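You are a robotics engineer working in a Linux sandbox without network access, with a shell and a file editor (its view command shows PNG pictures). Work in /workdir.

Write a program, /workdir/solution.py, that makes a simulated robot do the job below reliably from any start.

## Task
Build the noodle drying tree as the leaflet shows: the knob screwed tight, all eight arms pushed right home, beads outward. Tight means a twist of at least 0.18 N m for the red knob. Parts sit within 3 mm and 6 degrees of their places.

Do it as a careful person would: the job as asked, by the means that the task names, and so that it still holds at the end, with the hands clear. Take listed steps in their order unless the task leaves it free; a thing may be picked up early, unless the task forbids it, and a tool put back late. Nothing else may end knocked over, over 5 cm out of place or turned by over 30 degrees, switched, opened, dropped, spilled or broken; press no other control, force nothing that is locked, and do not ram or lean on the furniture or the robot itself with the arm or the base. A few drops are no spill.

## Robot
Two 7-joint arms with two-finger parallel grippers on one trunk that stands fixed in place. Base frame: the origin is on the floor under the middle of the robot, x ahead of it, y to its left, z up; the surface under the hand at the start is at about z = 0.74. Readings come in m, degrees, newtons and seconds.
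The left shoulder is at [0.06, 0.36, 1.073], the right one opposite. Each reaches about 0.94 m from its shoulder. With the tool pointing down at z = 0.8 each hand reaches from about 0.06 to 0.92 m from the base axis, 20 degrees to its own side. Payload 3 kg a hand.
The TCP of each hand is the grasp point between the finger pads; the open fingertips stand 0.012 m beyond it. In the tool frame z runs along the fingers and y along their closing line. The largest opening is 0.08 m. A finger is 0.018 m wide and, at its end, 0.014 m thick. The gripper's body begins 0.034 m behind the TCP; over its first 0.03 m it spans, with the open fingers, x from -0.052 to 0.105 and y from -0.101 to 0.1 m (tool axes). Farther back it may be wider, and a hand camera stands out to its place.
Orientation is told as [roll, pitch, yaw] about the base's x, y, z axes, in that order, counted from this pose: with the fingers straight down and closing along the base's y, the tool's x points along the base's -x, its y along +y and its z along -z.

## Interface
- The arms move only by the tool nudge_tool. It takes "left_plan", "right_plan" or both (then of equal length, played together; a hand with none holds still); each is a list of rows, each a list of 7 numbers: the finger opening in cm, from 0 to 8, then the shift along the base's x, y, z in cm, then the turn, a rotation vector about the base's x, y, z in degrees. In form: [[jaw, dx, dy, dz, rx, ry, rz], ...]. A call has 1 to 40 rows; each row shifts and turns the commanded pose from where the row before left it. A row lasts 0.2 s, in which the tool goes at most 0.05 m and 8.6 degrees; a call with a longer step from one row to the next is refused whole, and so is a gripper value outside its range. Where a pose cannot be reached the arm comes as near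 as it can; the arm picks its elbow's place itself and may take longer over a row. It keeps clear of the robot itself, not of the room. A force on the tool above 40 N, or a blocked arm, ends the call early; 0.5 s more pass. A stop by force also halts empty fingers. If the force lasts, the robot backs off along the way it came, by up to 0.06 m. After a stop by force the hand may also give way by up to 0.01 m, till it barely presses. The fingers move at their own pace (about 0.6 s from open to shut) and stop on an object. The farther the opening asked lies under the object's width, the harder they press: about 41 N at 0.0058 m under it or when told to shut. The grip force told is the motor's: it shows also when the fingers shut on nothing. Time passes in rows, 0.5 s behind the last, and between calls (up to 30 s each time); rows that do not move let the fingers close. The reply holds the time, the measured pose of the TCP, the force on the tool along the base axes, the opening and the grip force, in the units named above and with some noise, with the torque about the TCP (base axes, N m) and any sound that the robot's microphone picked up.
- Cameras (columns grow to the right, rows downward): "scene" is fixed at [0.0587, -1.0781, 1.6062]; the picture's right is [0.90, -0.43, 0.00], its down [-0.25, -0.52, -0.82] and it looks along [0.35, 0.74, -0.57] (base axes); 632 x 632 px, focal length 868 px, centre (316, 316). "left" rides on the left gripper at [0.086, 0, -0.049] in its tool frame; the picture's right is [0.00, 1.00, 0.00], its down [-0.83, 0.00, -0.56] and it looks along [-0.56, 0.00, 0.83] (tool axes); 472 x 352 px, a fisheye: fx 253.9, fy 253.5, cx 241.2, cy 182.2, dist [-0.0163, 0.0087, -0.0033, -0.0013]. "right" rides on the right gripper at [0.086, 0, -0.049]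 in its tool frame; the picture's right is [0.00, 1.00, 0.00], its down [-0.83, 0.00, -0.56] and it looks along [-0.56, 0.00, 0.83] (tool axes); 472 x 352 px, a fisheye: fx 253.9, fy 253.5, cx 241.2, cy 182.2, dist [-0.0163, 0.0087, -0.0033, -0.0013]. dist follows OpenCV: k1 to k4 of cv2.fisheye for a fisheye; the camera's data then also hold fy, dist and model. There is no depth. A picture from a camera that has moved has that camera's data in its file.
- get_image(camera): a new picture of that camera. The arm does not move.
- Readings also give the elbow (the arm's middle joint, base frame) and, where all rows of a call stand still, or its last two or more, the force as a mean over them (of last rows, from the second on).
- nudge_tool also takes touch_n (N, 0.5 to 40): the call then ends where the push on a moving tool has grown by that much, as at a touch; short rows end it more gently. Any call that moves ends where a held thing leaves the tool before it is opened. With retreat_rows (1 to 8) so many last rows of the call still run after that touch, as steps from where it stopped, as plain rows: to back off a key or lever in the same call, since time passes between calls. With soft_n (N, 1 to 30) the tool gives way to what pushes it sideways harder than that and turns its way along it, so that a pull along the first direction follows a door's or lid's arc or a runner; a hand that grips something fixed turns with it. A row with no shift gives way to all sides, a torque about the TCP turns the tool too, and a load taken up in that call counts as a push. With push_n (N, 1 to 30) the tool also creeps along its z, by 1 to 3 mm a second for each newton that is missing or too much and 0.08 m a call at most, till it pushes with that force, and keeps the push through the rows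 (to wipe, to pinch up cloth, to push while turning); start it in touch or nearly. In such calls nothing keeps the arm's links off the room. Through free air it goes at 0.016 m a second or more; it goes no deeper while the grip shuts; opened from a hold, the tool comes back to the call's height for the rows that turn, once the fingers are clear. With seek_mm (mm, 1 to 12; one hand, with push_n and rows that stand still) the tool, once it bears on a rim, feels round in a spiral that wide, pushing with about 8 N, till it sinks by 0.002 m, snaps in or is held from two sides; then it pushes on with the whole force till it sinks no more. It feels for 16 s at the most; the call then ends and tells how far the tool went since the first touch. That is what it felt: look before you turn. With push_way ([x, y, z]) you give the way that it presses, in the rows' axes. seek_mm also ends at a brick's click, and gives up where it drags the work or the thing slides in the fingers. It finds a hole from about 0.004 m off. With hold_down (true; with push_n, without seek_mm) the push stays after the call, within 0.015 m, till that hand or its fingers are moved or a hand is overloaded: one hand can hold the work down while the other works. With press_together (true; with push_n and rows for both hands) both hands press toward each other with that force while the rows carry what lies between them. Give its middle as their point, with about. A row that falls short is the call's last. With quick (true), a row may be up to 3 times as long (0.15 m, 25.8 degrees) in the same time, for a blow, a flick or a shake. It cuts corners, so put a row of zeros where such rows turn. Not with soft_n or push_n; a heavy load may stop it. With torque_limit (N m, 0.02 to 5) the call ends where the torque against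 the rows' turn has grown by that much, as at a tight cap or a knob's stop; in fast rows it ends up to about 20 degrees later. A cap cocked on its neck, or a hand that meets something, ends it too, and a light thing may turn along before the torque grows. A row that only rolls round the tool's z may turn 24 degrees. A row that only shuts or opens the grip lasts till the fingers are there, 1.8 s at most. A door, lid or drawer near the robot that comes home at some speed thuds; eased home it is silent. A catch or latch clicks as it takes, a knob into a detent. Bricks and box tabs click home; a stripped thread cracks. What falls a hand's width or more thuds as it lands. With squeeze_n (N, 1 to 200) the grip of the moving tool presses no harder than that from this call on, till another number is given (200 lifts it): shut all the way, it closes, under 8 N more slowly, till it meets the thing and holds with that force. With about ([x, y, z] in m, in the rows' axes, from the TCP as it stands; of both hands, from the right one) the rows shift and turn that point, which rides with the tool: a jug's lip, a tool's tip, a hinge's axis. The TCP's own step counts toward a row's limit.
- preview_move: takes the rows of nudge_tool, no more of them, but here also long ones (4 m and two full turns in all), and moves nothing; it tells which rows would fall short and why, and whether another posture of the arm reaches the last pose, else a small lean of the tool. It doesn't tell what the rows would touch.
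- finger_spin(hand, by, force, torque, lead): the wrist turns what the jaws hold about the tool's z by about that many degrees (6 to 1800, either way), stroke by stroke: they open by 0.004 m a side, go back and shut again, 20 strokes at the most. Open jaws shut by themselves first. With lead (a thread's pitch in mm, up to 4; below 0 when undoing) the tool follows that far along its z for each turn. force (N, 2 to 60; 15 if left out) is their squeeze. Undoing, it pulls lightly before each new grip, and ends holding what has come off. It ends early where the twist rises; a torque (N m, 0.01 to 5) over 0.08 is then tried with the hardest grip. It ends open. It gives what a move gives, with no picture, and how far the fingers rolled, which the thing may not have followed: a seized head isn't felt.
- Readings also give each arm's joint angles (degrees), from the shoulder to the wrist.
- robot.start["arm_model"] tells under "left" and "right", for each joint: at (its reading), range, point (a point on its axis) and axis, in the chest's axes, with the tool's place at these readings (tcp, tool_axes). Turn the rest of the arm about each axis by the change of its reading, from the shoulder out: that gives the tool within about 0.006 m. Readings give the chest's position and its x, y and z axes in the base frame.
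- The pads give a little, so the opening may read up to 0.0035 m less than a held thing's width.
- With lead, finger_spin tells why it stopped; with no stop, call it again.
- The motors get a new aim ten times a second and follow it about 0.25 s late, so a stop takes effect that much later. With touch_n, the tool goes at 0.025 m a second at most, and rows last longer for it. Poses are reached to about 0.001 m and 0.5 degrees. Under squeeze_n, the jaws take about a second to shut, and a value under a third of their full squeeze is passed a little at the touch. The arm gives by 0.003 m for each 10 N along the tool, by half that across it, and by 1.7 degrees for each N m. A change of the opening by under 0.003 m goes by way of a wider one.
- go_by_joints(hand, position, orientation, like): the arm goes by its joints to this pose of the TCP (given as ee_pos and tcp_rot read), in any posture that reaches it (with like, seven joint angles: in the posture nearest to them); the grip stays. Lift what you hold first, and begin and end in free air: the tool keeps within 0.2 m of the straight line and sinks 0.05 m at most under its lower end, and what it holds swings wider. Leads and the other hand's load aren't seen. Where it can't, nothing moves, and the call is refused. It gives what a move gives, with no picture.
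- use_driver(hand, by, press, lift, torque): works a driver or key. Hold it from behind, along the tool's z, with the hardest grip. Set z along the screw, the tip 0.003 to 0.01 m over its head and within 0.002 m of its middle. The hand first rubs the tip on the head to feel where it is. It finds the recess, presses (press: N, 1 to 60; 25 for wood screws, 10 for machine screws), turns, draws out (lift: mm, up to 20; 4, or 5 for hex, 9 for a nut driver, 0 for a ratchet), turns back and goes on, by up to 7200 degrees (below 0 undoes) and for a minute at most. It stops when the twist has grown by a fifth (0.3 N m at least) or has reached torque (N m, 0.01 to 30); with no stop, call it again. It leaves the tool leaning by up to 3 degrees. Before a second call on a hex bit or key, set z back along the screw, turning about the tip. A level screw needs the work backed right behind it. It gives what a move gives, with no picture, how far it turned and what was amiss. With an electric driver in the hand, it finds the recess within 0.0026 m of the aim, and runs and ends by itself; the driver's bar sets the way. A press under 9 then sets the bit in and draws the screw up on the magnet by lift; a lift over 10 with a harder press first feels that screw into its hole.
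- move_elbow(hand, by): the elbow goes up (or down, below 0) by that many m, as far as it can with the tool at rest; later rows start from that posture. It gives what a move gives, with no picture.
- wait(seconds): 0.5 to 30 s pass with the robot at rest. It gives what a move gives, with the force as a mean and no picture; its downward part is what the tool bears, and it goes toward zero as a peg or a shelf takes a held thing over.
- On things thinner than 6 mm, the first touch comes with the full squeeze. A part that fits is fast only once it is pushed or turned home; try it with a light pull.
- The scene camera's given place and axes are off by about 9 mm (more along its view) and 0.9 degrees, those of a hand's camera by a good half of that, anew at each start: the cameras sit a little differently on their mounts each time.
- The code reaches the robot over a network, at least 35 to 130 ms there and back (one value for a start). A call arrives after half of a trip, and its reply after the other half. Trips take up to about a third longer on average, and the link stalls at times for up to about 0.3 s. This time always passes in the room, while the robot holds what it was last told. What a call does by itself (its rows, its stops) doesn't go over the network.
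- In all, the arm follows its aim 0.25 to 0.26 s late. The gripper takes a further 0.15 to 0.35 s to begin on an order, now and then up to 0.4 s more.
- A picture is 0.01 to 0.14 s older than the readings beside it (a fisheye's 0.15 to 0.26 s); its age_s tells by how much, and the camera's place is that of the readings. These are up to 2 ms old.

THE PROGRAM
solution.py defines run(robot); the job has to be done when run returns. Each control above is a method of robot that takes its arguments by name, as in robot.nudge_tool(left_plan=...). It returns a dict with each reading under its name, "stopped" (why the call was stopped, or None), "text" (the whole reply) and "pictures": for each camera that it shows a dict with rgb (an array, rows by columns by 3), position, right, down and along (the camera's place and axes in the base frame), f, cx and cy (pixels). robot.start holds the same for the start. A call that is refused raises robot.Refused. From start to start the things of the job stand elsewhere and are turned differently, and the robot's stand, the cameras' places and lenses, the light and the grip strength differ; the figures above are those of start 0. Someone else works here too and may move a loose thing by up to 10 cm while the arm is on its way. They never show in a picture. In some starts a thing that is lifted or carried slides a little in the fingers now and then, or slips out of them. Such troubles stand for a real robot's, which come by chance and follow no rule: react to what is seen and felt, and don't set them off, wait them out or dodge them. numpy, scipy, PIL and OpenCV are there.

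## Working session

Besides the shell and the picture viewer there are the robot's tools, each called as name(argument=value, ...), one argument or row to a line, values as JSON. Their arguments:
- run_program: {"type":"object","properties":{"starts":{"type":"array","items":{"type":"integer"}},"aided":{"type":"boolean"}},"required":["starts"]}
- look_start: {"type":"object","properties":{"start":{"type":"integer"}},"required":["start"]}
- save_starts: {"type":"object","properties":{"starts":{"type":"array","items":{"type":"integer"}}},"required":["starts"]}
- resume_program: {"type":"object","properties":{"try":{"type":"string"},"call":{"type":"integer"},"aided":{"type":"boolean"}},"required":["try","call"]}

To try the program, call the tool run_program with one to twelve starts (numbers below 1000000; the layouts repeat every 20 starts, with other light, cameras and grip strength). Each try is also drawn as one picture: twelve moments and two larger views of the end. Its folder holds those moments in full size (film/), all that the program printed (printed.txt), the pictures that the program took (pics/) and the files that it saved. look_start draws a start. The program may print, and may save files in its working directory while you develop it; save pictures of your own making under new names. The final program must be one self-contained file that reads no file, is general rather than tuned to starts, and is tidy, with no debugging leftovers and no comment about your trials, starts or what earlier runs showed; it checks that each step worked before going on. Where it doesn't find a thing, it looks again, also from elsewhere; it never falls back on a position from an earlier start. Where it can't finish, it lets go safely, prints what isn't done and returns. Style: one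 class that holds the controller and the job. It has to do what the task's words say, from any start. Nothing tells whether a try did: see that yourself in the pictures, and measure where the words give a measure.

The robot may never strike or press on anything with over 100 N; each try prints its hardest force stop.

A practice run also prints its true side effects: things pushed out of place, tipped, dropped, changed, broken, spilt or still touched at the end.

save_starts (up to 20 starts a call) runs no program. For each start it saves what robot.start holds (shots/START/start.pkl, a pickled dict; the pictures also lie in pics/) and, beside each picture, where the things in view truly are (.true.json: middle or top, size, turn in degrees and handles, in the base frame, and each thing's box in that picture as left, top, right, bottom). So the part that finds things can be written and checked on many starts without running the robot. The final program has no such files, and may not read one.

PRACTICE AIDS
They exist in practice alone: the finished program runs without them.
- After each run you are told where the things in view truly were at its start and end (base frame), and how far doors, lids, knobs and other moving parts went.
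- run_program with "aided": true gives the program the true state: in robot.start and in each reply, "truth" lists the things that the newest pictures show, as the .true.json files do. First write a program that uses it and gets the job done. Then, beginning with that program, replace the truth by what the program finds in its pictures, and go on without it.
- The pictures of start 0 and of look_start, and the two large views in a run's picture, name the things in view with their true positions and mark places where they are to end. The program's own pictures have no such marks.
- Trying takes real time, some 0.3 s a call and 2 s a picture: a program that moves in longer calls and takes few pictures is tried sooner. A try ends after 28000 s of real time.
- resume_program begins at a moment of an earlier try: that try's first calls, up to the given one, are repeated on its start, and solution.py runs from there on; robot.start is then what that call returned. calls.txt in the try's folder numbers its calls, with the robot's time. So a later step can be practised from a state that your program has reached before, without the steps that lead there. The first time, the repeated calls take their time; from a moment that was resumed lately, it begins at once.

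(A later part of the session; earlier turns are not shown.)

```bash
cd /workdir && sed -n 270,510p src/d_job.py
```

```text
                cost += norm(rotvec(tools @ inv(pose @ grips)), axis=1) / 120 + 2 * self.tried[kind, hand, quarter]
                options.append((cost.min(), hand, quarter, grips[cost.argmin()], seat))
        cost, hand, quarter, grip, seat = min(options, key=lambda option: option[0])
        self.tried[kind, hand, quarter] += 1
        return hand, grip, seat

    def carry_on(self, kind):
        """Fetches the post, the hub or the knob and lowers it onto its seat; returns the hand that holds it."""
        hand, grip, seat = self.choose_grip(kind, self.locate(kind)[0])
        self.fetch(hand, kind, 0, grip)
        self.line_up(hand, seat, (0.03, 0))
        short = functools.partial(self.shortfall, hand, seat)
        if kind == "post":
            self.push_in(hand, seat, 0.015, 7, lambda: short() < 0.015 and self.feel_socket(hand))
        elif kind == "hub":
            self.push_in(hand, seat, 0.008, 7, lambda: short() < 0.005)
        else:
            own_weight = self.weigh(hand)
            self.push_in(hand, seat, 0.002, 3, lambda: short() < 0.012 and self.feel_thread(hand, own_weight))
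        self.fitted.append(kind)
        return hand

    # ------------------------------------------------------------ the steps of the leaflet

    def fit_upright(self, kind):
        hand = self.carry_on(kind)
        self.release(hand, kind, -self.aim[hand][:3, 2])
        self.review()
        if kind not in self.fitted:
            raise RuntimeError(f"the {kind} did not stay in place")

    def reach_for_knob(self):
        """Puts open fingers round the knob on the post, straight from above; returns the hand."""
        tools = np.array([self.post @ SEATS["knob"] @ top_grip(KNOB_GRIP + THREAD_TRAVEL / 2, yaw, 0)
                          for yaw in range(0, 360, 15)])
        costs = {hand: self.worst_effort(hand, tools, [0 * UP, 0.06 * UP], OPENING["knob"], self.obstacles())
                 for hand in HANDS}
        hand = min(HANDS, key=lambda hand: costs[hand].mean())
        tool = tools[costs[hand].argmin()]
        self.opening[hand] = OPENING["knob"]
        self.travel(hand, move(0.05 * UP) @ tool)
        self.settle(hand, move(0.05 * UP) @ tool)
        if self.shift(hand, -0.05 * UP, 0.005, touch_n=5):
            self.shift(hand, 0.05 * UP)
            raise RuntimeError("the fingers do not get round the knob")
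        return hand

    def tip_knob(self, pose):
        """Picks up a knob that stands on its head, to put it back on its side, from where it can be stood up."""
        body, balls = move(apply(pose, KNOB_GRIP * UP)), self.obstacles(without=["knob"])
        picks, puts = (np.array([body @ top_grip(0, yaw, lean) for yaw in range(0, 360, 15)]) for lean in (50, -20))
        costs = np.array([self.effort(hand, picks, OPENING["knob"], balls)[0] for hand in HANDS])
        side, number = np.unravel_index(costs.argmin(), costs.shape)
        self.fetch(HANDS[side], "knob", 0, inv(pose) @ picks[number])
        self.load[HANDS[side]].home = puts[number] @ inv(picks[number]) @ pose

    def fit_knob(self):
        hand = None
        if "knob" not in self.fitted:
            if self.locate("knob")[0][2, 2] < -0.85:
                return self.tip_knob(self.loose["knob"][0])
            hand = self.carry_on("knob")
            self.load[hand] = None
            if self.aim[hand][2, 2] > -0.998:
                self.release(hand, "knob", UP)
                hand = None
        hand = hand or self.reach_for_knob()
        self.tight = self.screw_down(hand)
        self.release(hand, "knob", UP)
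        self.review()
        if not self.tight:
            raise RuntimeError("the knob is not tight on its seat")

    def screw_down(self, hand):
        """Spins the knob down, then turns it slowly with a firm grip; tells whether the twist rose to TIGHT."""
        centre = self.aim[hand][:2, 3]
        for _ in range(5):
            reply = self.note(self.robot.finger_spin(hand=hand, by=720, force=20, torque=0.8 * TIGHT, lead=1.0))
            tool = self.aim[hand] = self.tool(hand)
            self.opening[hand] = self.state[hand + "_grip_width"]
            if self.opening[hand] < HELD_WIDTH["knob"] - 0.005:
                break
            self.line(hand, move(*centre, tool[2, 3]) @ yawed(twist_between(DOWN, tool)) @ DOWN)
            if reply["stopped"]:
                self.set_opening(hand, 0)
                start = self.aim[hand]
                stopped = self.play(hand, [start @ yawed(0.6 * row) for row in range(1, 41)], torque_limit=TIGHT)
                if "torque" in (stopped or ""):
                    return True
        return False

    def arm_costs(self, hand, poses, rolls, way):
        """Costs by pose, grip and roll of holding an arm there: alone, and added by an arm in each hole."""
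        grips = np.array([[yawed(roll) @ grip for roll in rolls] for _, grip in GRIPS["arm"]])
        seated, drawn = ((np.array(poses) @ move(0, 0, out))[:, None, None] @ grips for out in (0, way))
        tools = np.array([seated, move(0.07 * UP) @ drawn] + [drawn, seated @ move(-0.05 * UP)] * (way > 0))
        shape, tools = tools.shape[:4], tools.reshape(-1, 4, 4)
        alone, links = self.effort(hand, tools, OPENING["arm"], self.obstacles(holes=(), without=["arm"]))
        beside = [self.crowding(tools, links, OPENING["arm"], bulk("arm", self.hub() @ hole_pose(k))) for k in range(8)]
        return alone.reshape(shape).max(0) + abs(rolls) / 40, np.reshape(beside, (8, *shape)).max(1)

    def arm_dislikes(self, holes):
        """Dislike by hand, hole and grip; it grows with each try."""
        return np.array([[[dislike + 2 * self.tried[hand, hole, number]
                           for number, (dislike, _) in enumerate(GRIPS["arm"])] for hole in holes] for hand in HANDS])

    def plan_arm(self, rods):
        """Plans all arms that are left, the first four side by side, and returns how to fit the next one."""
        empty = [hole for hole in range(8) if hole not in self.filled]
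        seats = [self.hub() @ hole_pose(hole) for hole in empty]
        picks = [self.arm_costs(hand, rods, ARM_ROLLS[:3], 0) for hand in HANDS]
        puts = [self.arm_costs(hand, seats, ARM_ROLLS, ENTRY["arm"] + STANDOFF) for hand in HANDS]
        dislikes = self.arm_dislikes(empty)

        def given(tables, filled):
            return np.array([alone + beside[list(filled)].sum(0) for alone, beside in tables])

        @functools.cache
        def totals(filled):
            """Costs by hole, rod, hand and grip."""
            pick, put = given(picks, filled).min(-1), given(puts, filled).min(-1) + dislikes
            return put.transpose(1, 0, 2)[:, None] + pick.transpose(1, 0, 2)

        halves = [{(first + k) % 8 for k in range(4)} for first in range(8)]
        halves = [half for half in halves if half >= self.filled or half <= self.filled] or [self.filled]
        plans = []
        for half in halves:
            early, late = (itertools.permutations(hole for hole in empty if (hole in half) == inside)
                           for inside in (True, False))
            for order in {(first + last)[:len(rods)] for first, last in itertools.product(early, late)}:
                costs = np.array([totals(frozenset(self.filled.union(order[:step])))[empty.index(hole)].min((1, 2))
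                                  for step, hole in enumerate(order)])
                steps, chosen = linear_sum_assignment(costs)
                plans.append((costs[steps, chosen].sum(), order[0], chosen[0]))
        _, hole, rod = min(plans)
        costs = totals(frozenset(self.filled))[empty.index(hole), rod]
        side, number = np.unravel_index(costs.argmin(), costs.shape)
        self.tried[HANDS[side], hole, number] += 1
        pick_roll = ARM_ROLLS[given(picks, self.filled)[side, rod, number].argmin()]
        put_roll = ARM_ROLLS[given(puts, self.filled)[side, empty.index(hole), number].argmin()]
        return SimpleNamespace(hand=HANDS[side], hole=hole, rod=rod, roll=pick_roll - put_roll, cost=costs.min(),
                               grip=yawed(put_roll) @ GRIPS["arm"][number][1])

    def press_home(self, hand, hole, in_view):
        """Presses an arm that is in its hole right home and lets go. The tree leans away under the push, so the
        depth is checked by sight, and the hand lets the tree come nearly back before it opens."""
        self.filled.add(hole)
        self.load[hand].home = None
        at_rest, seat = self.post, SEATS["hub"] @ hole_pose(hole)
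        for force in (4, 4.5) if in_view else (4,):
            if in_view:
                if not self.see_fitted("hub", [self.picture(hand)]) or self.shortfall(hand, seat) < PROUD:
                    break
                aimed = nudged([0, 0, 1000 * self.shortfall(hand, seat), 0, -0.5, 0])
                self.line(hand, self.post @ seat @ aimed @ inv(self.load[hand].pose))
            self.ease_in(hand, seat, force)
        self.post = at_rest
        self.shift(hand, max(0, -0.002 - self.shortfall(hand, seat)) * (self.post @ seat)[:3, 2], 0.0008, soft_n=1)
        self.release(hand, "arm", -self.aim[hand][:3, 2])
        self.doubtful = len(self.filled) == 8 or not in_view
        if not self.doubtful:
            views = [self.picture(hand)]
            self.doubtful = not self.see_fitted("hub", views) or self.see_arm(hole, views) is None

    def fit_arm(self):
        plan = self.plan_arm(self.locate("arm", 8 - len(self.filled)))
        seat = SEATS["hub"] @ hole_pose(plan.hole)
        self.fetch(plan.hand, "arm", plan.rod, plan.grip, plan.roll)
        self.line_up(plan.hand, seat, (0.075, 0.04))
        self.push_in(plan.hand, seat, 0.02, 3, lambda: self.ease_in(plan.hand, seat, 3.5) < 0.004)
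        self.press_home(plan.hand, plan.hole, self.faces_seat(plan.hand))

    def press_again(self):
        """Takes hold of an arm that stands proud in its hole and presses it home."""
        hole, pose = self.proud.popitem()
        tables = [self.arm_costs(hand, [pose], ARM_ROLLS, STANDOFF) for hand in HANDS]
        costs = np.array([alone[0] + beside[list(self.filled - {hole}), 0].sum(0) for alone, beside in tables])
        costs += self.arm_dislikes([hole])[:, 0, :, None]
        side, number, roll = np.unravel_index(costs.argmin(), costs.shape)
        hand, grip = HANDS[side], yawed(ARM_ROLLS[roll]) @ GRIPS["arm"][number][1]
        self.tried[hand, hole, number] += 1
        back = -(pose @ grip)[:3, 2]
        self.opening[hand] = OPENING["arm"]
        self.travel(hand, move(0.05 * back) @ pose @ grip)
        self.grasp(hand, "arm", pose, grip, back)
        self.tried[hole] += 1
        self.press_home(hand, hole, False)

    # ------------------------------------------------------------ the whole job

    def left_to_do(self):
        items = [f"the {kind} is not on" for kind in SEATS if kind not in self.fitted]
        items += ["the knob is not tight"] * (not self.tight)
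        items += [f"{8 - len(self.filled)} of the arms are not in"] * (len(self.filled) < 8)
        items += [f"{len(self.proud)} of the arms are not right home"] * bool(self.proud)
        return items + ["the tree is not checked"] * self.doubtful

    def next_step(self):
        holding = [hand for hand in HANDS if self.load[hand]]
        if holding:
            self.put_back(holding[0])
        elif not self.calibrated:
            self.take_stock()
        elif self.doubtful:
            self.review()
        elif len(self.fitted) < 2:
            self.fit_upright("hub" if self.fitted else "post")
        elif not self.tight:
            self.fit_knob()
        elif self.proud:
            self.press_again()
        else:
            self.fit_arm()

    def attempt(self, step, *arguments):
        try:
            step(*arguments)
        except (RuntimeError, self.robot.Refused) as setback:
            print(f"Setback: {setback}")
            self.doubtful = True

    def set_down(self, hand):
        """The last resort with a load: straight down till it bears, and let go."""
        self.shift(hand, (self.table - self.aim[hand][2, 3]) * UP, 0.004, touch_n=3)
        self.release(hand, self.load[hand].kind, UP)

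    def build(self):
        """Works step by step; after any setback it puts down what it holds and looks how far the tree really is."""
        farthest, fruitless = 0, 0
        while self.left_to_do() and fruitless < PATIENCE:
            self.attempt(self.next_step)
            progress = len(self.fitted) + self.tight + len(self.filled)
            farthest, fruitless = max(farthest, progress), 0 if progress > farthest else fruitless + 1
        undone = self.left_to_do()
        for hand in HANDS:
            for way in (self.put_back, self.set_down):
                if self.load[hand]:
                    self.attempt(way, hand)
            self.attempt(self.park, hand)
        print("Not done: " + "; ".join(undone) if undone else "The drying tree is built.")
```

```bash
cd /workdir && cat src/b_vision.py
```

```text
# ---------------------------------------------------------------- the parts

SOCKET_FLOOR, SOCKET_TOP = 0.025, 0.055
POST_SHOULDER, POST_LENGTH = 0.185, 0.231
HUB_RADIUS, HUB_HEIGHT, HOLE_HEIGHT, HOLE_BOTTOM = 0.038, 0.038, 0.013, 0.014
BEAD_PLACE, REST_HEIGHT, THREAD_TRAVEL = 0.130, 0.0227, 0.006

EDGE_COLOURS = {
    "green": (-0.3, 1, -0.7), "wood": (1, 0, -1), "red": (1, -1, 0), "dark": (-0.33, -0.34, -0.33),
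    "light": (0.33, 0.34, 0.33), "brown": (-0.2, -0.4, -0.4),
}


def solid(profile_mm, sides, colour, cut_off=False):
    """A turned or square body, given as (height, radius) pairs, with its convex edges."""
    z, r = np.array(profile_mm, float).T / 1000
    angle = (np.arange(sides) + 0.5) * 2 * np.pi / sides
    corner = r * (np.sqrt(2) if sides == 4 else 1)
    corners = np.stack([np.outer(corner, np.cos(angle)), np.outer(corner, np.sin(angle)),
                        np.outer(z, np.ones(sides))], -1)
    facing, dz, dr = angle + np.pi / sides, np.diff(z), np.diff(r)
    faces = unit(np.stack([np.outer(dz, np.cos(facing)), np.outer(dz, np.sin(facing)),
                           np.outer(-dr, np.ones(sides))], -1))
    cap = np.tile(UP, (1, sides, 1))
    bands = np.concatenate([-cap, faces, cap])
    ring, rising = np.diff(np.arctan2(np.r_[-1, -dr, 1], np.r_[0, dz, 0])) > 1e-6, dz > 1e-4
    ring[-1] &= not cut_off
    pairs = [(corners[ring], corners[:-1][rising]), (np.roll(corners, -1, 1)[ring], corners[1:][rising]),
             (bands[:-1][ring], faces[rising]), (bands[1:][ring], np.roll(faces, 1, 1)[rising])]
    edges = [np.concatenate([half.reshape(-1, 3) for half in pair]) for pair in pairs]
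    return SimpleNamespace(z=z, r=r, square=sides == 4, colour=colour, edges=edges)


def mouth(pose, radius_mm, square):
    """The rim of a dark hole that opens along the pose's z."""
    if square:
        outward = np.repeat([[1.0, 0, 0], [0, 1, 0], [-1, 0, 0], [0, -1, 0]], 9, 0)
        points = outward + np.tile(np.linspace(-0.8, 0.8, 9), 4)[:, None] * np.cross(UP, outward)
    else:
        angle = np.arange(16) * np.pi / 8
        points = outward = np.c_[np.cos(angle), np.sin(angle), 0 * angle]
    return SimpleNamespace(colour="dark", edges=None, facing=pose[:3, 2],
                           points=apply(pose, points * radius_mm / 1000), outward=outward @ pose[:3, :3].T)


def hole_pose(number):
    """Where an arm sits in the hub's frame when it is right home."""
    return yawed(45 * number) @ move(HOLE_BOTTOM, 0, HOLE_HEIGHT) @ LYING


SHAPES = {
    "foot": [solid([(0, 85), (22.4, 85), (22.9, 84.5)], 96, "light"),
             solid([(19, 21), (55, 21)], 4, "brown"), mouth(move(0, 0, SOCKET_TOP), 12.5, True)],
    "post": [solid([(0, 10.2), (1.8, 12), (185, 12), (185.01, 7), (219, 7), (222, 4)], 4, "wood")],
    "hub": [solid([(0, 38), (25.3, 38), (25.31, 16.8), (38, 16.8)], 64, "green"),
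            mouth(move(0, 0, HUB_HEIGHT), 7.3, True)]
           + [mouth(hole_pose(k) @ move(0, 0, 0.0236), 6.8, False) for k in range(8)],
    "knob": [solid([(0, 12), (10, 12), (10.01, 12.6), (12.3, 16), (25.6, 16), (31, 11.8), (34, 5)], 48, "red")],
    "arm": [solid([(0, 3.5), (1.5, 5), (123, 5)], 48, "wood"),
            solid([(130 - 8.6 * np.cos(a), 8.7 * np.sin(a)) for a in np.radians(np.arange(15, 180, 15))], 24, "red")],
}

# What shows well of the parts in the hand, and once they are built in.
HELD_SHAPES = dict(SHAPES, knob=[
    solid([(0.2, 11.8), (10, 11.8), (10.01, 12.6), (12.3, 15.8), (16, 15.8)], 48, "red", cut_off=True)])
FITTED_SHAPES = {
    "post": [solid([(30, 12), (185, 12), (185.01, 7), (219, 7), (222, 4)], 4, "wood")],
    "hub": SHAPES["hub"][:1],
    "knob": SHAPES["knob"],
    "arm": [solid([(26, 5), (123, 5)], 48, "wood"), SHAPES["arm"][1]],
}
SEATS = {"post": np.eye(4), "hub": move(0, 0, POST_SHOULDER), "knob": move(0, 0, POST_SHOULDER + HUB_HEIGHT)}


def balls_along(first, last, radius, pitch=0.008):
    z = np.linspace(first, last, int(np.ceil((last - first) / pitch)) + 1)
    return np.c_[0 * z, 0 * z, z, radius + 0 * z]


def balls_round(z, ring, radius, count):
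    angle = np.arange(count) * 2 * np.pi / count
    return np.c_[ring * np.cos(angle), ring * np.sin(angle), z + 0 * angle, radius + 0 * angle]


BULK = {
    "foot": np.r_[balls_round(0.009, 0.072, 0.016, 24), balls_round(0.009, 0.045, 0.016, 14),
                  balls_round(0.044, 0.016, 0.015, 8)],
    "post": np.r_[balls_along(0.012, 0.173, 0.016, 0.014), balls_along(0.19, 0.222, 0.01)],
    "hub": np.r_[balls_round(0.013, 0.025, 0.014, 16), balls_round(0.03, 0.008, 0.01, 6)],
    "knob": balls_along(0.01, 0.018, 0.017),
    "arm": np.r_[balls_along(0.004, 0.12, 0.0055), balls_along(BEAD_PLACE, BEAD_PLACE, 0.009)],
}


def bulk(kind, pose):
    return np.c_[apply(pose, BULK[kind][:, :3]), BULK[kind][:, 3]]


def middle_of(kind, pose):
    return apply(pose, BULK[kind][:, :3].mean(0))


def rings(*radii):
    angle = np.arange(12) * np.pi / 6
    return np.concatenate([radius * np.c_[np.cos(angle + radius), np.sin(angle + radius)] for radius in radii])


def lines(first, last, *sides):
    return np.array([(u, v) for u in np.linspace(first, last, 8) for v in sides], float)


# How each part looks from above: its resting pose, the number of headings to try, the place on its
# axis that is searched for, and spots round that place (in mm) that must or must not have a tint.
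PATTERNS = {
    "foot": (np.eye(4), 1, 0, [
        ("white", True, rings(50, 65, 76)), ("table", True, rings(95, 102)), ("white", False, rings(4, 12))]),
    "hub": (np.eye(4), 1, 0, [
        ("green", True, rings(14, 24, 33)), ("green", False, rings(45, 52)), ("white", False, rings(46, 53))]),
    "knob": (np.eye(4), 1, 0, [
        ("red", True, rings(5, 12)), ("red", True, rings(13)), ("red", False, rings(22, 28)),
        ("white", False, rings(23, 29)), ("wood", False, rings(20, 26))]),
    "post": (move(0, 0, 0.012) @ LYING, 120, 0.1, [
        ("wood", True, rings(4, 9)), ("wood", True, lines(-96, -40, -8, 8)), ("wood", True, lines(20, 80, -8, 8)),
        ("wood", True, lines(60, 116, -3, 3)), ("wood", False, lines(92, 120, -12, 12)),
        ("wood", False, lines(-98, 80, -21, 21)), ("wood", False, lines(-120, -105, -6, 6))]),
    "arm": (move(0, 0, REST_HEIGHT) @ LYING, 180, BEAD_PLACE, [
        ("red", True, rings(2, 4.5)), ("wood", True, lines(-126, -70, -2, 2)), ("wood", True, lines(-65, -13, -2, 2)),
        ("red", False, rings(15)), ("wood", False, lines(-125, -15, -12, 12))]),
}


# ---------------------------------------------------------------- pictures

TABLE_COLOUR = np.array([60.0, 79.0, 98.0])


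def nudged(values):
    """A small pose change from three shifts in mm and three turns in degrees."""
    return move(np.asarray(values[:3]) / 1000) @ turn(values[3:6])


def project(lens, points):
    """Pixels of points that are given in the fisheye camera's own axes."""
    across = norm(points[..., :2], axis=-1) + 1e-12
    angle = np.minimum(np.arctan2(across, points[..., 2]), 1.5)
    bent = angle * np.polyval(np.r_[lens.dist[::-1], 1], angle ** 2)
    return points[..., :2] * (bent / across)[..., None] * lens.focal + lens.centre


def sample(image, pixels):
    flat = pixels.reshape(-1, pixels.shape[-2], 2).astype(np.float32)
    values = cv2.remap(image, flat[..., 0], flat[..., 1], cv2.INTER_LINEAR)
    return values.reshape(pixels.shape[:-1] + image.shape[2:])


def clear_pixels(lens, size, mount, opening):
    """Marks the pixels that show the room rather than the hand or the lens's dark corners."""
    mask = np.zeros(size, np.uint8)
    cv2.circle(mask, tuple(int(c) for c in lens.centre), int(1.05 * lens.focal[0]), 1, -1)
    mask[:3], mask[-3:], mask[:, :3], mask[:, -3:] = 0, 0, 0, 0
    grid = np.array(list(itertools.product(np.linspace(0, 1, 3), repeat=3)))
    knuckle = np.array([[-0.011, opening / 2 + 0.01, -0.036], [0.011, opening / 2 + 0.035, -0.026]])
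    boxes = [*finger_boxes(opening), PALM_BOXES[0], knuckle, np.sort(knuckle * [1, -1, 1], axis=0)]
    for low, high in boxes:
        corners = project(lens, apply(inv(mount), low - 0.001 + grid * (high - low + 0.002)))
        if high[1] - low[1] < 0.1:
            cv2.fillConvexPoly(mask, cv2.convexHull(np.round(corners).astype(np.int32)), 0)
    return mask.astype(np.float32)


def masked(view, camera, balls):
    """The view without the pixels that the balls cover."""
    clear, local = view.clear.copy(), apply(inv(camera), balls[:, :3])
    radii = 1.15 * view.lens.focal[0] * balls[:, 3] / norm(local, axis=1)
    for pixel, radius in zip(project(view.lens, local), radii):
        cv2.circle(clear, (round(pixel[0]), round(pixel[1])), round(radius) + 2, 0, -1)
    return SimpleNamespace(**{**vars(view), "clear": clear})


def tints(rgb):
    """How much each pixel of a white-balanced picture looks like each material, from 0 to 1."""
    def above(value, limit, soft):
        return np.clip((value - limit) / soft + 0.5, 0, 1)

    red, green, blue = np.moveaxis(np.log(rgb + 8), -1, 0)
    warm, cool, bright = red - green, blue - green, green - np.log(TABLE_COLOUR[1] + 8)
    return {
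        "table": above(-warm, 0.12, 0.06) * above(cool, 0.07, 0.06),
        "white": above(bright, 0.25, 0.15) * above(0.13, abs(warm), 0.06) * above(0.14, abs(cool), 0.06),
        "green": above(-warm, 0.14, 0.08) * above(-cool, 0.03, 0.08),
        "red": above(warm, 0.45, 0.15) * above(cool, -0.14, 0.08) * above(red, np.log(65), 0.3),
        "wood": above(warm, 0.05, 0.06) * above(0.42, warm, 0.1) * above(-cool, 0.1, 0.06) * above(bright, -0.4, 0.3),
    }


def seen_from_above(views, cameras, xs, ys, height):
    """Maps of the tints on a level plane, blended from the views in which each spot shows."""
    plane = np.stack([*np.meshgrid(xs, ys), np.full((len(ys), len(xs)), height)], -1)
    total, maps = 1e-6, {}
    for view, camera in zip(views, cameras):
        local = apply(inv(camera), plane)
        pixels = project(view.lens, local)
        weight = (sample(view.well_clear, pixels) > 0.99) * (0.4 / norm(local, axis=-1)) ** 8
        total = total + weight
        for name, image in view.tints.items():
            maps[name] = maps.get(name, 0) + weight * sample(image, pixels)
    return {name: (values / total).astype(np.float32) for name, values in maps.items()}


def match_pattern(kind, maps, xs, ys, table):
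    """All places in the maps that look like the part, best first, as (score, pose) pairs."""
    resting, headings, middle, pattern = PATTERNS[kind]
    pitch, border = 1000 * (xs[1] - xs[0]), 60
    width = len(xs) + 2 * border
    flat = {name: np.pad(maps[name], border).ravel() for name, _, _ in pattern}

    def rate(cells, terms, angle):
        score = 1
        for name, wanted, spots in terms:
            steps = np.round(spots @ yawed(angle)[:2, :2].T / pitch).astype(int) @ [1, width]
            share = flat[name][cells[:, None] + steps].mean(1)
            score = score * (share if wanted else 1 - share)
        return score

    cells = np.flatnonzero(np.pad(maps["on table"], border))
    rough = rate(cells, pattern[:1], 0)
    cells = cells[np.argsort(-rough)[:min(30000 // min(headings, 15), (rough > 0.4).sum())]]
    scores = np.array([rate(cells, pattern, k * 360 / headings) for k in range(headings)])
    best, places = scores.max(0), np.c_[xs[cells % width - border], ys[cells // width - border]]
    found = []
    while len(best) and best.max() > 0.22:
        k = best.argmax()
        place = move(*places[k], table) @ yawed(scores[:, k].argmax() * 360 / headings)
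        found.append((float(best[k]), place @ resting @ move(0, 0, -middle)))
        best[norm(places - places[k], axis=1) < (0.016 if kind == "arm" else 0.06)] = 0
    return found


def table_area(table_tint):
    """The rectangle round the largest patch of the table's colour."""
    labels, _ = ndimage.label(ndimage.binary_opening(table_tint > 0.5, iterations=2))
    area = np.zeros(labels.shape, np.uint8)
    if labels.any():
        rows, columns = np.nonzero(labels == np.bincount(labels[labels > 0]).argmax())
        corners = cv2.boxPoints(cv2.minAreaRect(np.c_[columns, rows].astype(np.int32)))
        cv2.fillConvexPoly(area, np.round(corners).astype(np.int32), 1)
    return area > 0


def standing_things(views, cameras, table):
    """Balls over everything that stands on the table: what no view can see past to the table."""
    xs, ys, heights = np.arange(0.1, 1.3, 0.02), np.arange(-0.9, 0.9, 0.02), np.arange(0.01, 0.29, 0.025)
    grid = np.stack(np.meshgrid(xs, ys, table + heights, indexing="ij"), -1).transpose(2, 1, 0, 3)
    free = np.zeros(grid.shape[:3], bool)
    for view, camera in zip(views, cameras):
        free |= sample(view.tints["table"] * view.well_clear, project(view.lens, apply(inv(camera), grid))) > 0.5
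    ceiling = 0.035 + 2.4 * 0.02 * ndimage.distance_transform_edt(~free[0])
    filled = np.logical_and.accumulate(~free, 0) & (heights[:, None, None] < ceiling)
    filled &= ndimage.binary_erosion(table_area(free[0] * 1.0), iterations=2)
    shell = filled & ~ndimage.binary_erosion(filled, border_value=1)
    return np.c_[grid[shell], np.full(shell.sum(), 0.01)]


def contour(piece, eye):
    """Points on a piece's outline as seen from eye, with the outward direction across the line of sight at each."""
    if piece.edges is None:
        shown = slice(None if unit(eye - piece.points.mean(0)) @ piece.facing > 0.4 else 0)
        outward = unit(np.cross(np.cross(piece.facing, piece.outward), eye - piece.points))
        return piece.points[shown], outward[shown]
    first, last, one, other = piece.edges
    a, b = ((eye - first) * one).sum(1), ((eye - first) * other).sum(1)
    rim = a * b < 0
    first, last = first[rim], last[rim]
    outward = unit(abs(b[rim, None]) * one[rim] + abs(a[rim, None]) * other[rim])
    counts = np.maximum(1, np.round(norm(last - first, axis=1) / 0.0015)).astype(int)
    edge = np.repeat(np.arange(len(counts)), counts)
    share = (np.arange(counts.sum()) - np.repeat(np.cumsum(counts) - counts, counts) + 0.5) / counts[edge]
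    return first[edge] + share[:, None] * (last - first)[edge], outward[edge]


def outline(shape, pose, view):
    """The visible outline of a shape whose pose is given in the camera's axes."""
    eye = inv(pose)[:3, 3]
    rows = []
    for number, piece in enumerate(shape):
        points, outward = contour(piece, eye)
        steps = np.arange(0.005 if piece.edges is None else -0.1, 0.1, 0.002)
        sight = (points + 0.0006 * outward)[:, None] + unit(eye - points)[:, None] * steps[:, None]
        shown = np.ones(len(points), bool)
        for other in shape:
            if other.edges is not None:
                radius = abs(sight[..., :2]).max(-1) if other.square else norm(sight[..., :2], axis=-1)
                inside = radius < np.interp(sight[..., 2], other.z, other.r, left=-1, right=-1)
                shown &= ~(inside & ((steps > 0) | (other.colour == piece.colour))).any(1)
        rows.append((points[shown], outward[shown], np.full(shown.sum(), number)))
    points, outward, pieces = (np.concatenate(column) for column in zip(*rows))
    pixels = project(view.lens, apply(pose, points))
    along = project(view.lens, apply(pose, points + 1e-4 * unit(np.cross(outward, eye - points)))) - pixels
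    normals = unit(along[:, ::-1] * [1, -1])
    shown = sample(view.clear, pixels[None])[0] > 0.99 if len(points) else np.zeros(0, bool)
    return points[shown], pixels[shown], normals[shown], pieces[shown]


def edge_offsets(view, pixels, normals, colours, reach):
    """How far along each normal the strongest fitting edge lies, and whether there is one."""
    steps = np.arange(-reach - 2, reach + 2.01, 0.5)
    line = pixels[:, None] + normals[:, None] * steps[:, None]
    side = normals[:, None, ::-1] * [-1, 1]
    profile = sum((sample(view.rgb, line + k * side) * colours[:, None]).sum(-1) for k in (-1, 0, 1)) / 3
    fall = -2 * ndimage.gaussian_filter1d(profile, 1.5, axis=1, order=1)
    peak = fall[:, 3:-3].argmax(1) + 3
    before, top, after = (fall[np.arange(len(peak)), peak + k] for k in (-1, 0, 1))
    offsets = steps[peak] + 0.25 * (before - after) / np.minimum(before - 2 * top + after, -1e-6)
    return offsets, (top > 2.5) & (top >= before) & (top >= after)


def fit_outline(shape, views, place, spread, reaches):
    """Moves a shape until its outline lies on the pictures' edges.

    place(values, view) gives the shape's pose in that view's camera; the values start at zero and
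    are expected within spread. Returns them with the share of the outline that found its edge.
    """
    spread = np.array(spread, float)
    values = np.zeros(len(spread))
    colours = np.array([EDGE_COLOURS[piece.colour] for piece in shape])
    for reach in reaches:
        slopes, offsets, found, pieces = [], [], [], []
        for view in views:
            points, pixels, normals, piece = outline(shape, place(values, view), view)
            if len(points):
                offset, good = edge_offsets(view, pixels, normals, colours[piece], reach)
                moved = [project(view.lens, apply(place(values + 0.01 * step, view), points))
                         for step in np.diag(spread)]
                slopes.append(((np.array(moved) - pixels) * normals).sum(2).T / 0.01)
                offsets.append(offset), found.append(good), pieces.append(piece)
        if sum(map(len, offsets)) < 20:
            return SimpleNamespace(values=values, support=0.0, shares=np.zeros(len(shape)), scatter=np.inf)
        slopes, offsets, found, pieces = map(np.concatenate, (slopes, offsets, found, pieces))
        step = np.zeros(len(spread))
        for scale in np.geomspace(reach, max(0.4, reach / 6), 12):
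            weights = 0.5 * found / (1 + ((offsets - slopes @ step) / scale) ** 2) ** 2
            step = np.linalg.solve(slopes.T @ (slopes * weights[:, None]) + np.eye(len(spread)),
                                   slopes.T @ (weights * offsets) - values / spread)
        values = values + step * spread
    misses = np.where(found, abs(offsets - slopes @ step), np.inf)
    shares = np.array([np.mean(misses[pieces == k] < 1) if (pieces == k).sum() > 7 else np.nan
                       for k in range(len(shape))])
    return SimpleNamespace(values=values, support=np.mean(misses < 1), shares=shares, scatter=np.median(misses))


def bore_offset(view, hub, hole):
    """The degrees by which a hole's black bore lies off its place round the hub, times a weight; and the weight."""
    angles, heights = np.meshgrid(np.arange(-17, 17.1, 0.5), HOLE_HEIGHT + np.arange(-0.005, 0.0061, 0.001))
    radius, pose = HUB_RADIUS - 0.0012, hub @ yawed(45 * hole)
    wall = np.stack([radius * np.cos(np.radians(angles)), radius * np.sin(np.radians(angles)), heights], -1)
    eye = unit(inv(pose)[:3, 3] - [HUB_RADIUS, 0, HOLE_HEIGHT])
    pixels = project(view.lens, apply(pose, wall))
    if eye[0] < max(0.12, 1.3 * abs(eye[1])) or sample(view.clear, pixels).min() < 0.99:
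        return np.zeros(2)
    shade = sample(view.rgb[..., 1], pixels)
    dark = np.maximum(0, 0.5 - shade / np.percentile(shade, 75))
    return np.array([(dark * angles).mean(), dark.mean()])
```

```bash
cd /workdir && cat dev/hooks.py dev/r2.py dev/lat.py dev/ed.py dev/ctx.sh dev/off.py
```

```text
# ---- development hooks
import pickle as _pk, time as _tm, traceback as _tb, os as _os
np.set_printoptions(linewidth=200, suppress=True, precision=2)
_LOG = open('trace.txt', 'w'); _N = [0, 0]
def dbg(*a): print(*a, file=_LOG, flush=True)
def _p(M):
    M = np.asarray(M); return f"{np.round(M[:3,3]*1000,1)}z{np.round(M[:3,2],3)}x{heading(M[:3,0]):.1f}"
_B = [None]
def _yaw(): return heading(_B[0].post[:3, 0]) if _B[0] is not None and _B[0].post is not None else 0
class Proxy:
    def __init__(s, robot): s._r = robot; s.start = robot.start; s.Refused = robot.Refused; s.st = dict(robot.start); s.truth = {}
    def __getattr__(s, name):
        f = getattr(s._r, name)
        def g(**k):
            _N[0] += 1
            o = f(**k)
            if name == 'get_image':
                _N[1] += 1; c = k['camera']; s.truth = o.get('truth') or []
                _pk.dump(dict(cam=c, pic=o['pictures'][c], read={a: b for a, b in s.st.items() if a not in ('pictures', 'truth', 'arm_model')}, truth=o.get('truth')), open(f'v{_N[1]:03d}.pkl', 'wb'))
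                near = ''
                if s.truth and s.st[c + '_grip_width'] < 0.04:
                    T = move(s.st[c + '_ee_pos']); T[:3, :3] = Rotation.from_euler('xyz', s.st[c + '_tcp_rot'], degrees=True).as_matrix(); T = T @ DOWN
                    t = min(s.truth, key=lambda t: norm(np.array(t['centre']) - T[:3, 3])); near = f"{t['name']} in tool {apply(inv(T), t['centre'])*1000} tilt {t['tilt']}"
                hub = [t for t in s.truth if t['name'] == 'green hub' and t['centre'][2] > .95]
                if hub: near += f" TRUE hub {np.array(hub[0]['centre'][:2])*1000} {hub[0]['yaw']} " + ' '.join(f"{round((heading(np.subtract(t['centre'],hub[0]['centre'])) - _yaw()) / 45) % 8}:{norm(np.subtract(t['centre'], hub[0]['centre'])[:2])*1000-83:.1f}/{t['tilt']-90}" for t in s.truth if t['name'] == 'drying arm' and .95 < t['centre'][2] < .975)
                dbg(f'  #{_N[0]} picture {_N[1]} {c}', near)
            elif name == 'preview_move':
                if 'would fall short:' in o['text']: dbg(f'  #{_N[0]} preview', o['text'][:170])
            else:
                s.st.update(o)
                h = k.get('hand') or ('left' if 'left_plan' in k else 'right' if 'right_plan' in k else None)
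                extra = {a: b for a, b in o.items() if not a.startswith(('left_', 'right_', 'chest', 'truth', 'pictures', 'text', 'time_s', 'stopped')) and 'allow' not in a}
                if h or extra: h = h or 'right'; dbg(f"  #{_N[0]} t{o['time_s']:.0f} {name[:6]} {h[0]} n{len(k.get(h+'_plan',[]))} p{np.array(s.st[h+'_ee_pos'])*1000} F{s.st[h+'_contact_force']} w{s.st[h+'_grip_width']} q{np.round(s.st[h+'_joint angles']).astype(int)}", {a: b for a, b in k.items() if 'plan' not in a and a not in ('hand','like','position','orientation')} or '', (o['stopped'] or '').split('; the comm')[0].replace('the force on the tool changed by as much as was asked','touch').replace('stopped in ',''), extra or '')
            return o
        return g
def _wrap(name, show):
    f = getattr(TreeBuilder, name, None)
    if f is None: return
    def g(self, *a, **k):
        t = _tm.process_time()
        try: r = f(self, *a, **k)
        except Exception as e:
            dbg('!!', name, repr(e)); raise
        m = show(self, r, *a, **k)
        if m: dbg(name, m, f'({_tm.process_time()-t:.1f}s)')
        return r
    setattr(TreeBuilder, name, g)
def _fit(r): return f"sup {r.support:.2f} sh{r.shares[:3]} sc {r.scatter:.2f} d{r.values}"
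_wrap('route_costs', lambda s, r, h, routes: f"{h[0]} n{len(routes)} worst {r[0][r[1].argmin()]:.1f} cost {r[1].min():.1f}" if len(routes) > 3 and (r[0][r[1].argmin()] > 2 or len(routes) > 20) else None)
_wrap('candidates', lambda s, r, kind, v: f"{kind} {np.array([x[0] for x in r[:11]])}")
_wrap('refine', lambda s, r, kind, pose, views, spread, *a, **k: f"{kind} {_fit(r)} {_p(r.pose)}" if spread != (0.3, 0.1, 0.1, 15) and spread[0] != 8 else None)
_wrap('calibrate', lambda s, r, f: f"foot {_p(s.foot)} " + ' '.join(f"{h} {(inv(CAMERA_MOUNT)@s.mount[h])[:3,3]*1000}{rotvec(inv(CAMERA_MOUNT)@s.mount[h])}" for h in HANDS))
_wrap('map_scenery', lambda s, r, v: f"{len(s.scenery)}")
def _save(b, name):
    _pk.dump({k: v for k, v in b.__dict__.items() if k not in ('robot', 'state')}, open(name + '.pkl', 'wb'))
_fo = fit_outline; _last = [None]
def fit_outline(*a, **k):
    r = _fo(*a, **k); _last[0] = r; return r
_wrap('see_foot', lambda s, r, v: f"{r}")
_wrap('see_fitted', lambda s, r, kind, v: f"{kind} {r} {_fit(_last[0])} hub {_p(s.hub())}")
_wrap('see_knob', lambda s, r, v: f"{r}")
def _rel(s, hole, pose):
    d = inv(s.hub() @ hole_pose(hole)) @ pose; return f"rel {d[:3,3]*1000} {rotvec(d)[:2]}"
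_wrap('see_arm', lambda s, r, hole, v: f"{hole} " + ('None' if r is None else _rel(s, hole, r)))
_ml = TreeBuilder.measure_load
def _measure_load(s, view):
    l = s.load[view.hand]; old = l.pose.copy(); _pk.dump(dict(kind=l.kind, pose=old, post=s.post, fitted=s.fitted, filled=s.filled), open(f'l{_N[1]:03d}.pkl', 'wb'))
    first = [None]; n = [0]
    global fit_outline
    keep = fit_outline
    def spy(*a, **k):
        r = keep(*a, **k); first[0] = first[0] or r; n[0] += 1; return r
    fit_outline = spy
    try: _ml(s, view)
    finally:
        fit_outline = keep; d = inv(PADS) @ l.pose @ inv(old) @ PADS
        dbg('measure_load', l.kind, f"n{n[0]} first sup {first[0].support:.2f} sh{first[0].shares[:2]} sc {first[0].scatter:.2f} change {d[:3,3]*1000}{rotvec(d)}")
TreeBuilder.measure_load = _measure_load
_wrap('choose_grip', lambda s, r, kind, pose: f"{kind} {r[0]} grip {_p(r[1])} seat {heading(r[2][:3,0]):.0f}")
_wrap('plan_arm', lambda s, r, rods: f"{r.hand} hole {r.hole} rod {r.rod} grip {_p(r.grip)} roll {r.roll} cost {r.cost:.1f}")
_wrap('shortfall', lambda s, r, *a: f"{r*1000:.1f}")
_wrap('review', lambda s, r: f"{s.fitted} {s.tight} {s.filled} proud {list(s.proud)}")
_wrap('unwind', lambda s, r, h: f"{h}")
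_wrap('screw_down', lambda s, r, h: f"{r} {s.state[h+'_wrist_torque']}")
_wrap('fit_upright', lambda s, r, kind: _save(s, kind) or f"DONE {kind} call {_N[0]}")
_wrap('fit_knob', lambda s, r: _save(s, 'knob') or f"DONE knob call {_N[0]}")
_wrap('fit_arm', lambda s, r: _save(s, f'arm{len(s.filled)}') or f"DONE arm {len(s.filled)} call {_N[0]}")
_wrap('take_stock', lambda s, r: _save(s, 'stock') or f"DONE stock call {_N[0]}")
def _resume(robot, path):
    b = TreeBuilder.__new__(TreeBuilder); b.__dict__.update(_pk.load(open(path, 'rb'))); b.robot = Proxy(robot); b.state = _pk.load(open(path + '.state', 'rb')); b.robot.st.update(b.state); _B[0] = b; return b
def _save(b, name):
    _pk.dump({k: v for k, v in b.__dict__.items() if k not in ('robot', 'state')}, open(name + '.pkl', 'wb'))
    _pk.dump({k: v for k, v in b.state.items() if k not in ('pictures', 'truth')}, open(name + '.pkl.state', 'wb'))

_at = TreeBuilder.attempt
_S = []
def _attempt(s, step, *a):
    _B[0] = s
    _save(s, f'step{_N[0]:04d}'); dbg(f'STEP call {_N[0]} t{s.state["time_s"]:.0f}')
    try: step(*a)
    except (RuntimeError, s.robot.Refused) as e:
        dbg('SETBACK', repr(e), [f.name for f in _tb.extract_tb(e.__traceback__) if f.name not in ('g', '_attempt', 'next_step')]); s.doubtful = True
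        _S.append(f'#{_N[0]} {str(e)[:70]}')
        if len(_S) > _LIMIT: raise KeyboardInterrupt
TreeBuilder.attempt = _attempt
_LIMIT = 6
def _go(b):
    try: b.build()
    except KeyboardInterrupt: print('GAVE UP', b.left_to_do())
    except Exception as e: dbg(_tb.format_exc()); print('CRASH', repr(e))
    print(*_S, sep=' | '); dbg('END', _tm.process_time())
def run(robot):
    _go(TreeBuilder(Proxy(robot)))
import sys,glob,pickle,re,numpy as np
np.set_printoptions(linewidth=200,suppress=True,precision=1)
def wrap(a,p=360): return (a+p/2)%p-p/2
allv=[]
for run in sorted(sum((glob.glob('/workdir/runs/'+p+'*') for p in sys.argv[1:]),[])):
    vs=sorted(glob.glob(run+'/v*.pkl'))
    if not vs: continue
    T={}
    tr=open(run+'/trace.txt').read()
    T=pickle.load(open(vs[-1],'rb')).get('truth') or []
    hub=[t for t in T if t['name']=='green hub']; foot=[t for t in T if t['name']=='marble foot']
    arms=[t for t in T if t['name']=='drying arm' and t['centre'][2]>.95]
    if not hub or len(arms)<8: continue
    hub=hub[0]; d=np.array([t['centre'] for t in arms])-hub['centre']
    lat=wrap(np.degrees(np.arctan2(d[:,1],d[:,0]))-hub['yaw'],45)
    own=np.array([[float(x) for x in re.findall(r'-?\d+\.?\d*',l.split('rel')[1].split('(')[0])] for l in re.findall(r'^see_arm.*rel.*$',tr,re.M)[-8:]])
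    side=-own[:,1]+np.radians(own[:,3])*69   # mm at the centre
    side=side-side.mean(); 
    a=np.radians(lat.mean())*83
    s=np.sort(np.radians(lat)*83)
    print(run.split('/')[-1].ljust(12),f"hub-foot {wrap(hub['yaw']-foot[0]['yaw'],90) if foot else 0:4.0f} mean {a:4.1f} true",s,'own',np.sort(side+a),np.sort(-side+a)[[0,-1]], 'z',set(np.round(d[:,2]*1000+6).astype(int).tolist()))
    allv+=list(s)
allv=np.abs(allv); print(len(allv),[(k,round(float((allv>k).mean()),3)) for k in (1,1.5,2,2.5,3)])
def sub(path, old, new):
    s=open(path).read(); assert s.count(old)==1, (path, old, s.count(old)); open(path,'w').write(s.replace(old,new))
A='/workdir/src/a_geom.py'; B='/workdir/src/b_vision.py'; C='/workdir/src/c_class.py'; D='/workdir/src/d_job.py'; H='/workdir/dev/hooks.py'
#!/bin/bash
# ctx.sh run pattern before after [nth]
awk -v pat="$2" -v n=${5:-1} '$0~pat{c++; if(c==n){print NR; exit}}' /workdir/runs/$1/trace.txt | { read L; sed -n "$((L-$3>1?L-$3:1)),$((L+$4))p" /workdir/runs/$1/trace.txt; } | grep -v '^!!' | sed -e 's/nudge_ //; s/  */ /g; s/([0-9.]*s)//; s/TRUE hub/TH/; s/ (right hand)//; s/ (left hand)//; s/drying arm in tool/arm/; s/touch_n/tn/' | { if [ -z "$Q" ]; then sed -e 's/ q\[[^]]*\]//'; else cat; fi; } | cut -c1-${W:-190}
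import sys,pickle,time,glob
exec(open('/workdir/src/a_geom.py').read()+open('/workdir/src/b_vision.py').read()+open('/workdir/src/c_class.py').read()+''.join(open(f).read() for f in sorted(glob.glob('/workdir/src/d_*.py'))))
sys.path.insert(0,'/workdir/dev')
from show import sheet
np.set_printoptions(linewidth=200,suppress=True,precision=2)
LAY=pickle.load(open('/workdir/dev/lay.pkl','rb'))
def tool(r,h):
    M=move(r[h+'_ee_pos']); M[:3,:3]=Rotation.from_euler('xyz',r[h+'_tcp_rot'],degrees=True).as_matrix(); return M@DOWN
def mkview(l,mount=CAMERA_MOUNT):
    p,h,r=l['pic'],l['cam'],l['read']
    lens=SimpleNamespace(focal=np.array([p['f'],p['fy']]),centre=np.array([p['cx'],p['cy']]),dist=np.array(p['dist']))
    rgb=p['rgb'].astype(np.float32); m=(rgb[...,2]>1.25*rgb[...,0])&(rgb[...,2]>1.08*rgb[...,1])&(rgb.sum(2)>100)
    if m.mean()>.05: rgb=rgb*(TABLE_COLOUR/np.median(rgb[m],0)).astype(np.float32)
    clear=clear_pixels(lens,rgb.shape[:2],mount,r[h+'_grip_width'])
    return SimpleNamespace(hand=h,tool=tool(r,h),lens=lens,rgb=rgb,tints=tints(rgb),clear=clear,well_clear=cv2.erode(clear,np.ones((19,19))))
def truth(i):
    D=LAY[i]; out={}
    for k,n in dict(foot='marble foot',hub='green hub',knob='red knob').items(): x=D[n][0]; out[k]=[move(*x['centre'][:2],.74)@yawed(x['yaw'])]
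    x=D['square post'][0]; out['post']=[move(x['centre'])@yawed(x['yaw']+180)@LYING@move(0,0,-.1155)]
    out['arm']=[move(x['centre'])@yawed(x['yaw']+90)@LYING@move(0,0,-.069) for x in D['drying arm']]
    return out
def overlay(view,items,g=.75):
    im=(255*(np.clip(view.rgb,0,255)/255)**g*(.6+.4*view.clear[...,None])).astype(np.uint8); im=cv2.resize(im,None,fx=2,fy=2,interpolation=cv2.INTER_CUBIC)
    for shape,pose in items:
        for q in outline(shape,pose,view)[1]: cv2.circle(im,tuple(np.round(((q+.5)*2-.5)*8).astype(int).tolist()),7,(255,255,0),-1,cv2.LINE_AA,3)
    return im

def builder(path):
    b=TreeBuilder.__new__(TreeBuilder); b.__dict__.update(pickle.load(open(path,'rb'))); return b
def vload(run,n,b):
    l=pickle.load(open(f'/workdir/runs/{run}/v{n:03d}.pkl','rb')); v=mkview(l,b.mount[l['cam']]); v.raw=l; return v
def P(M): return f"{np.round(M[:3,3]*1000,1)}z{np.round(M[:3,2],3)}x{heading(M[:3,0]):.1f}"
def F(r): return f"sup {r.support:.2f} sh{r.shares} sc {r.scatter:.2f} d{r.values}"
def crop(im,view,point,half=110):
    q=(project(view.lens,point[None])[0]*2).astype(int); im=np.pad(im,((half,half),(half,half),(0,0))); q=np.clip(q,0,[943,703]); return im[q[1]:q[1]+2*half,q[0]:q[0]+2*half]
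```

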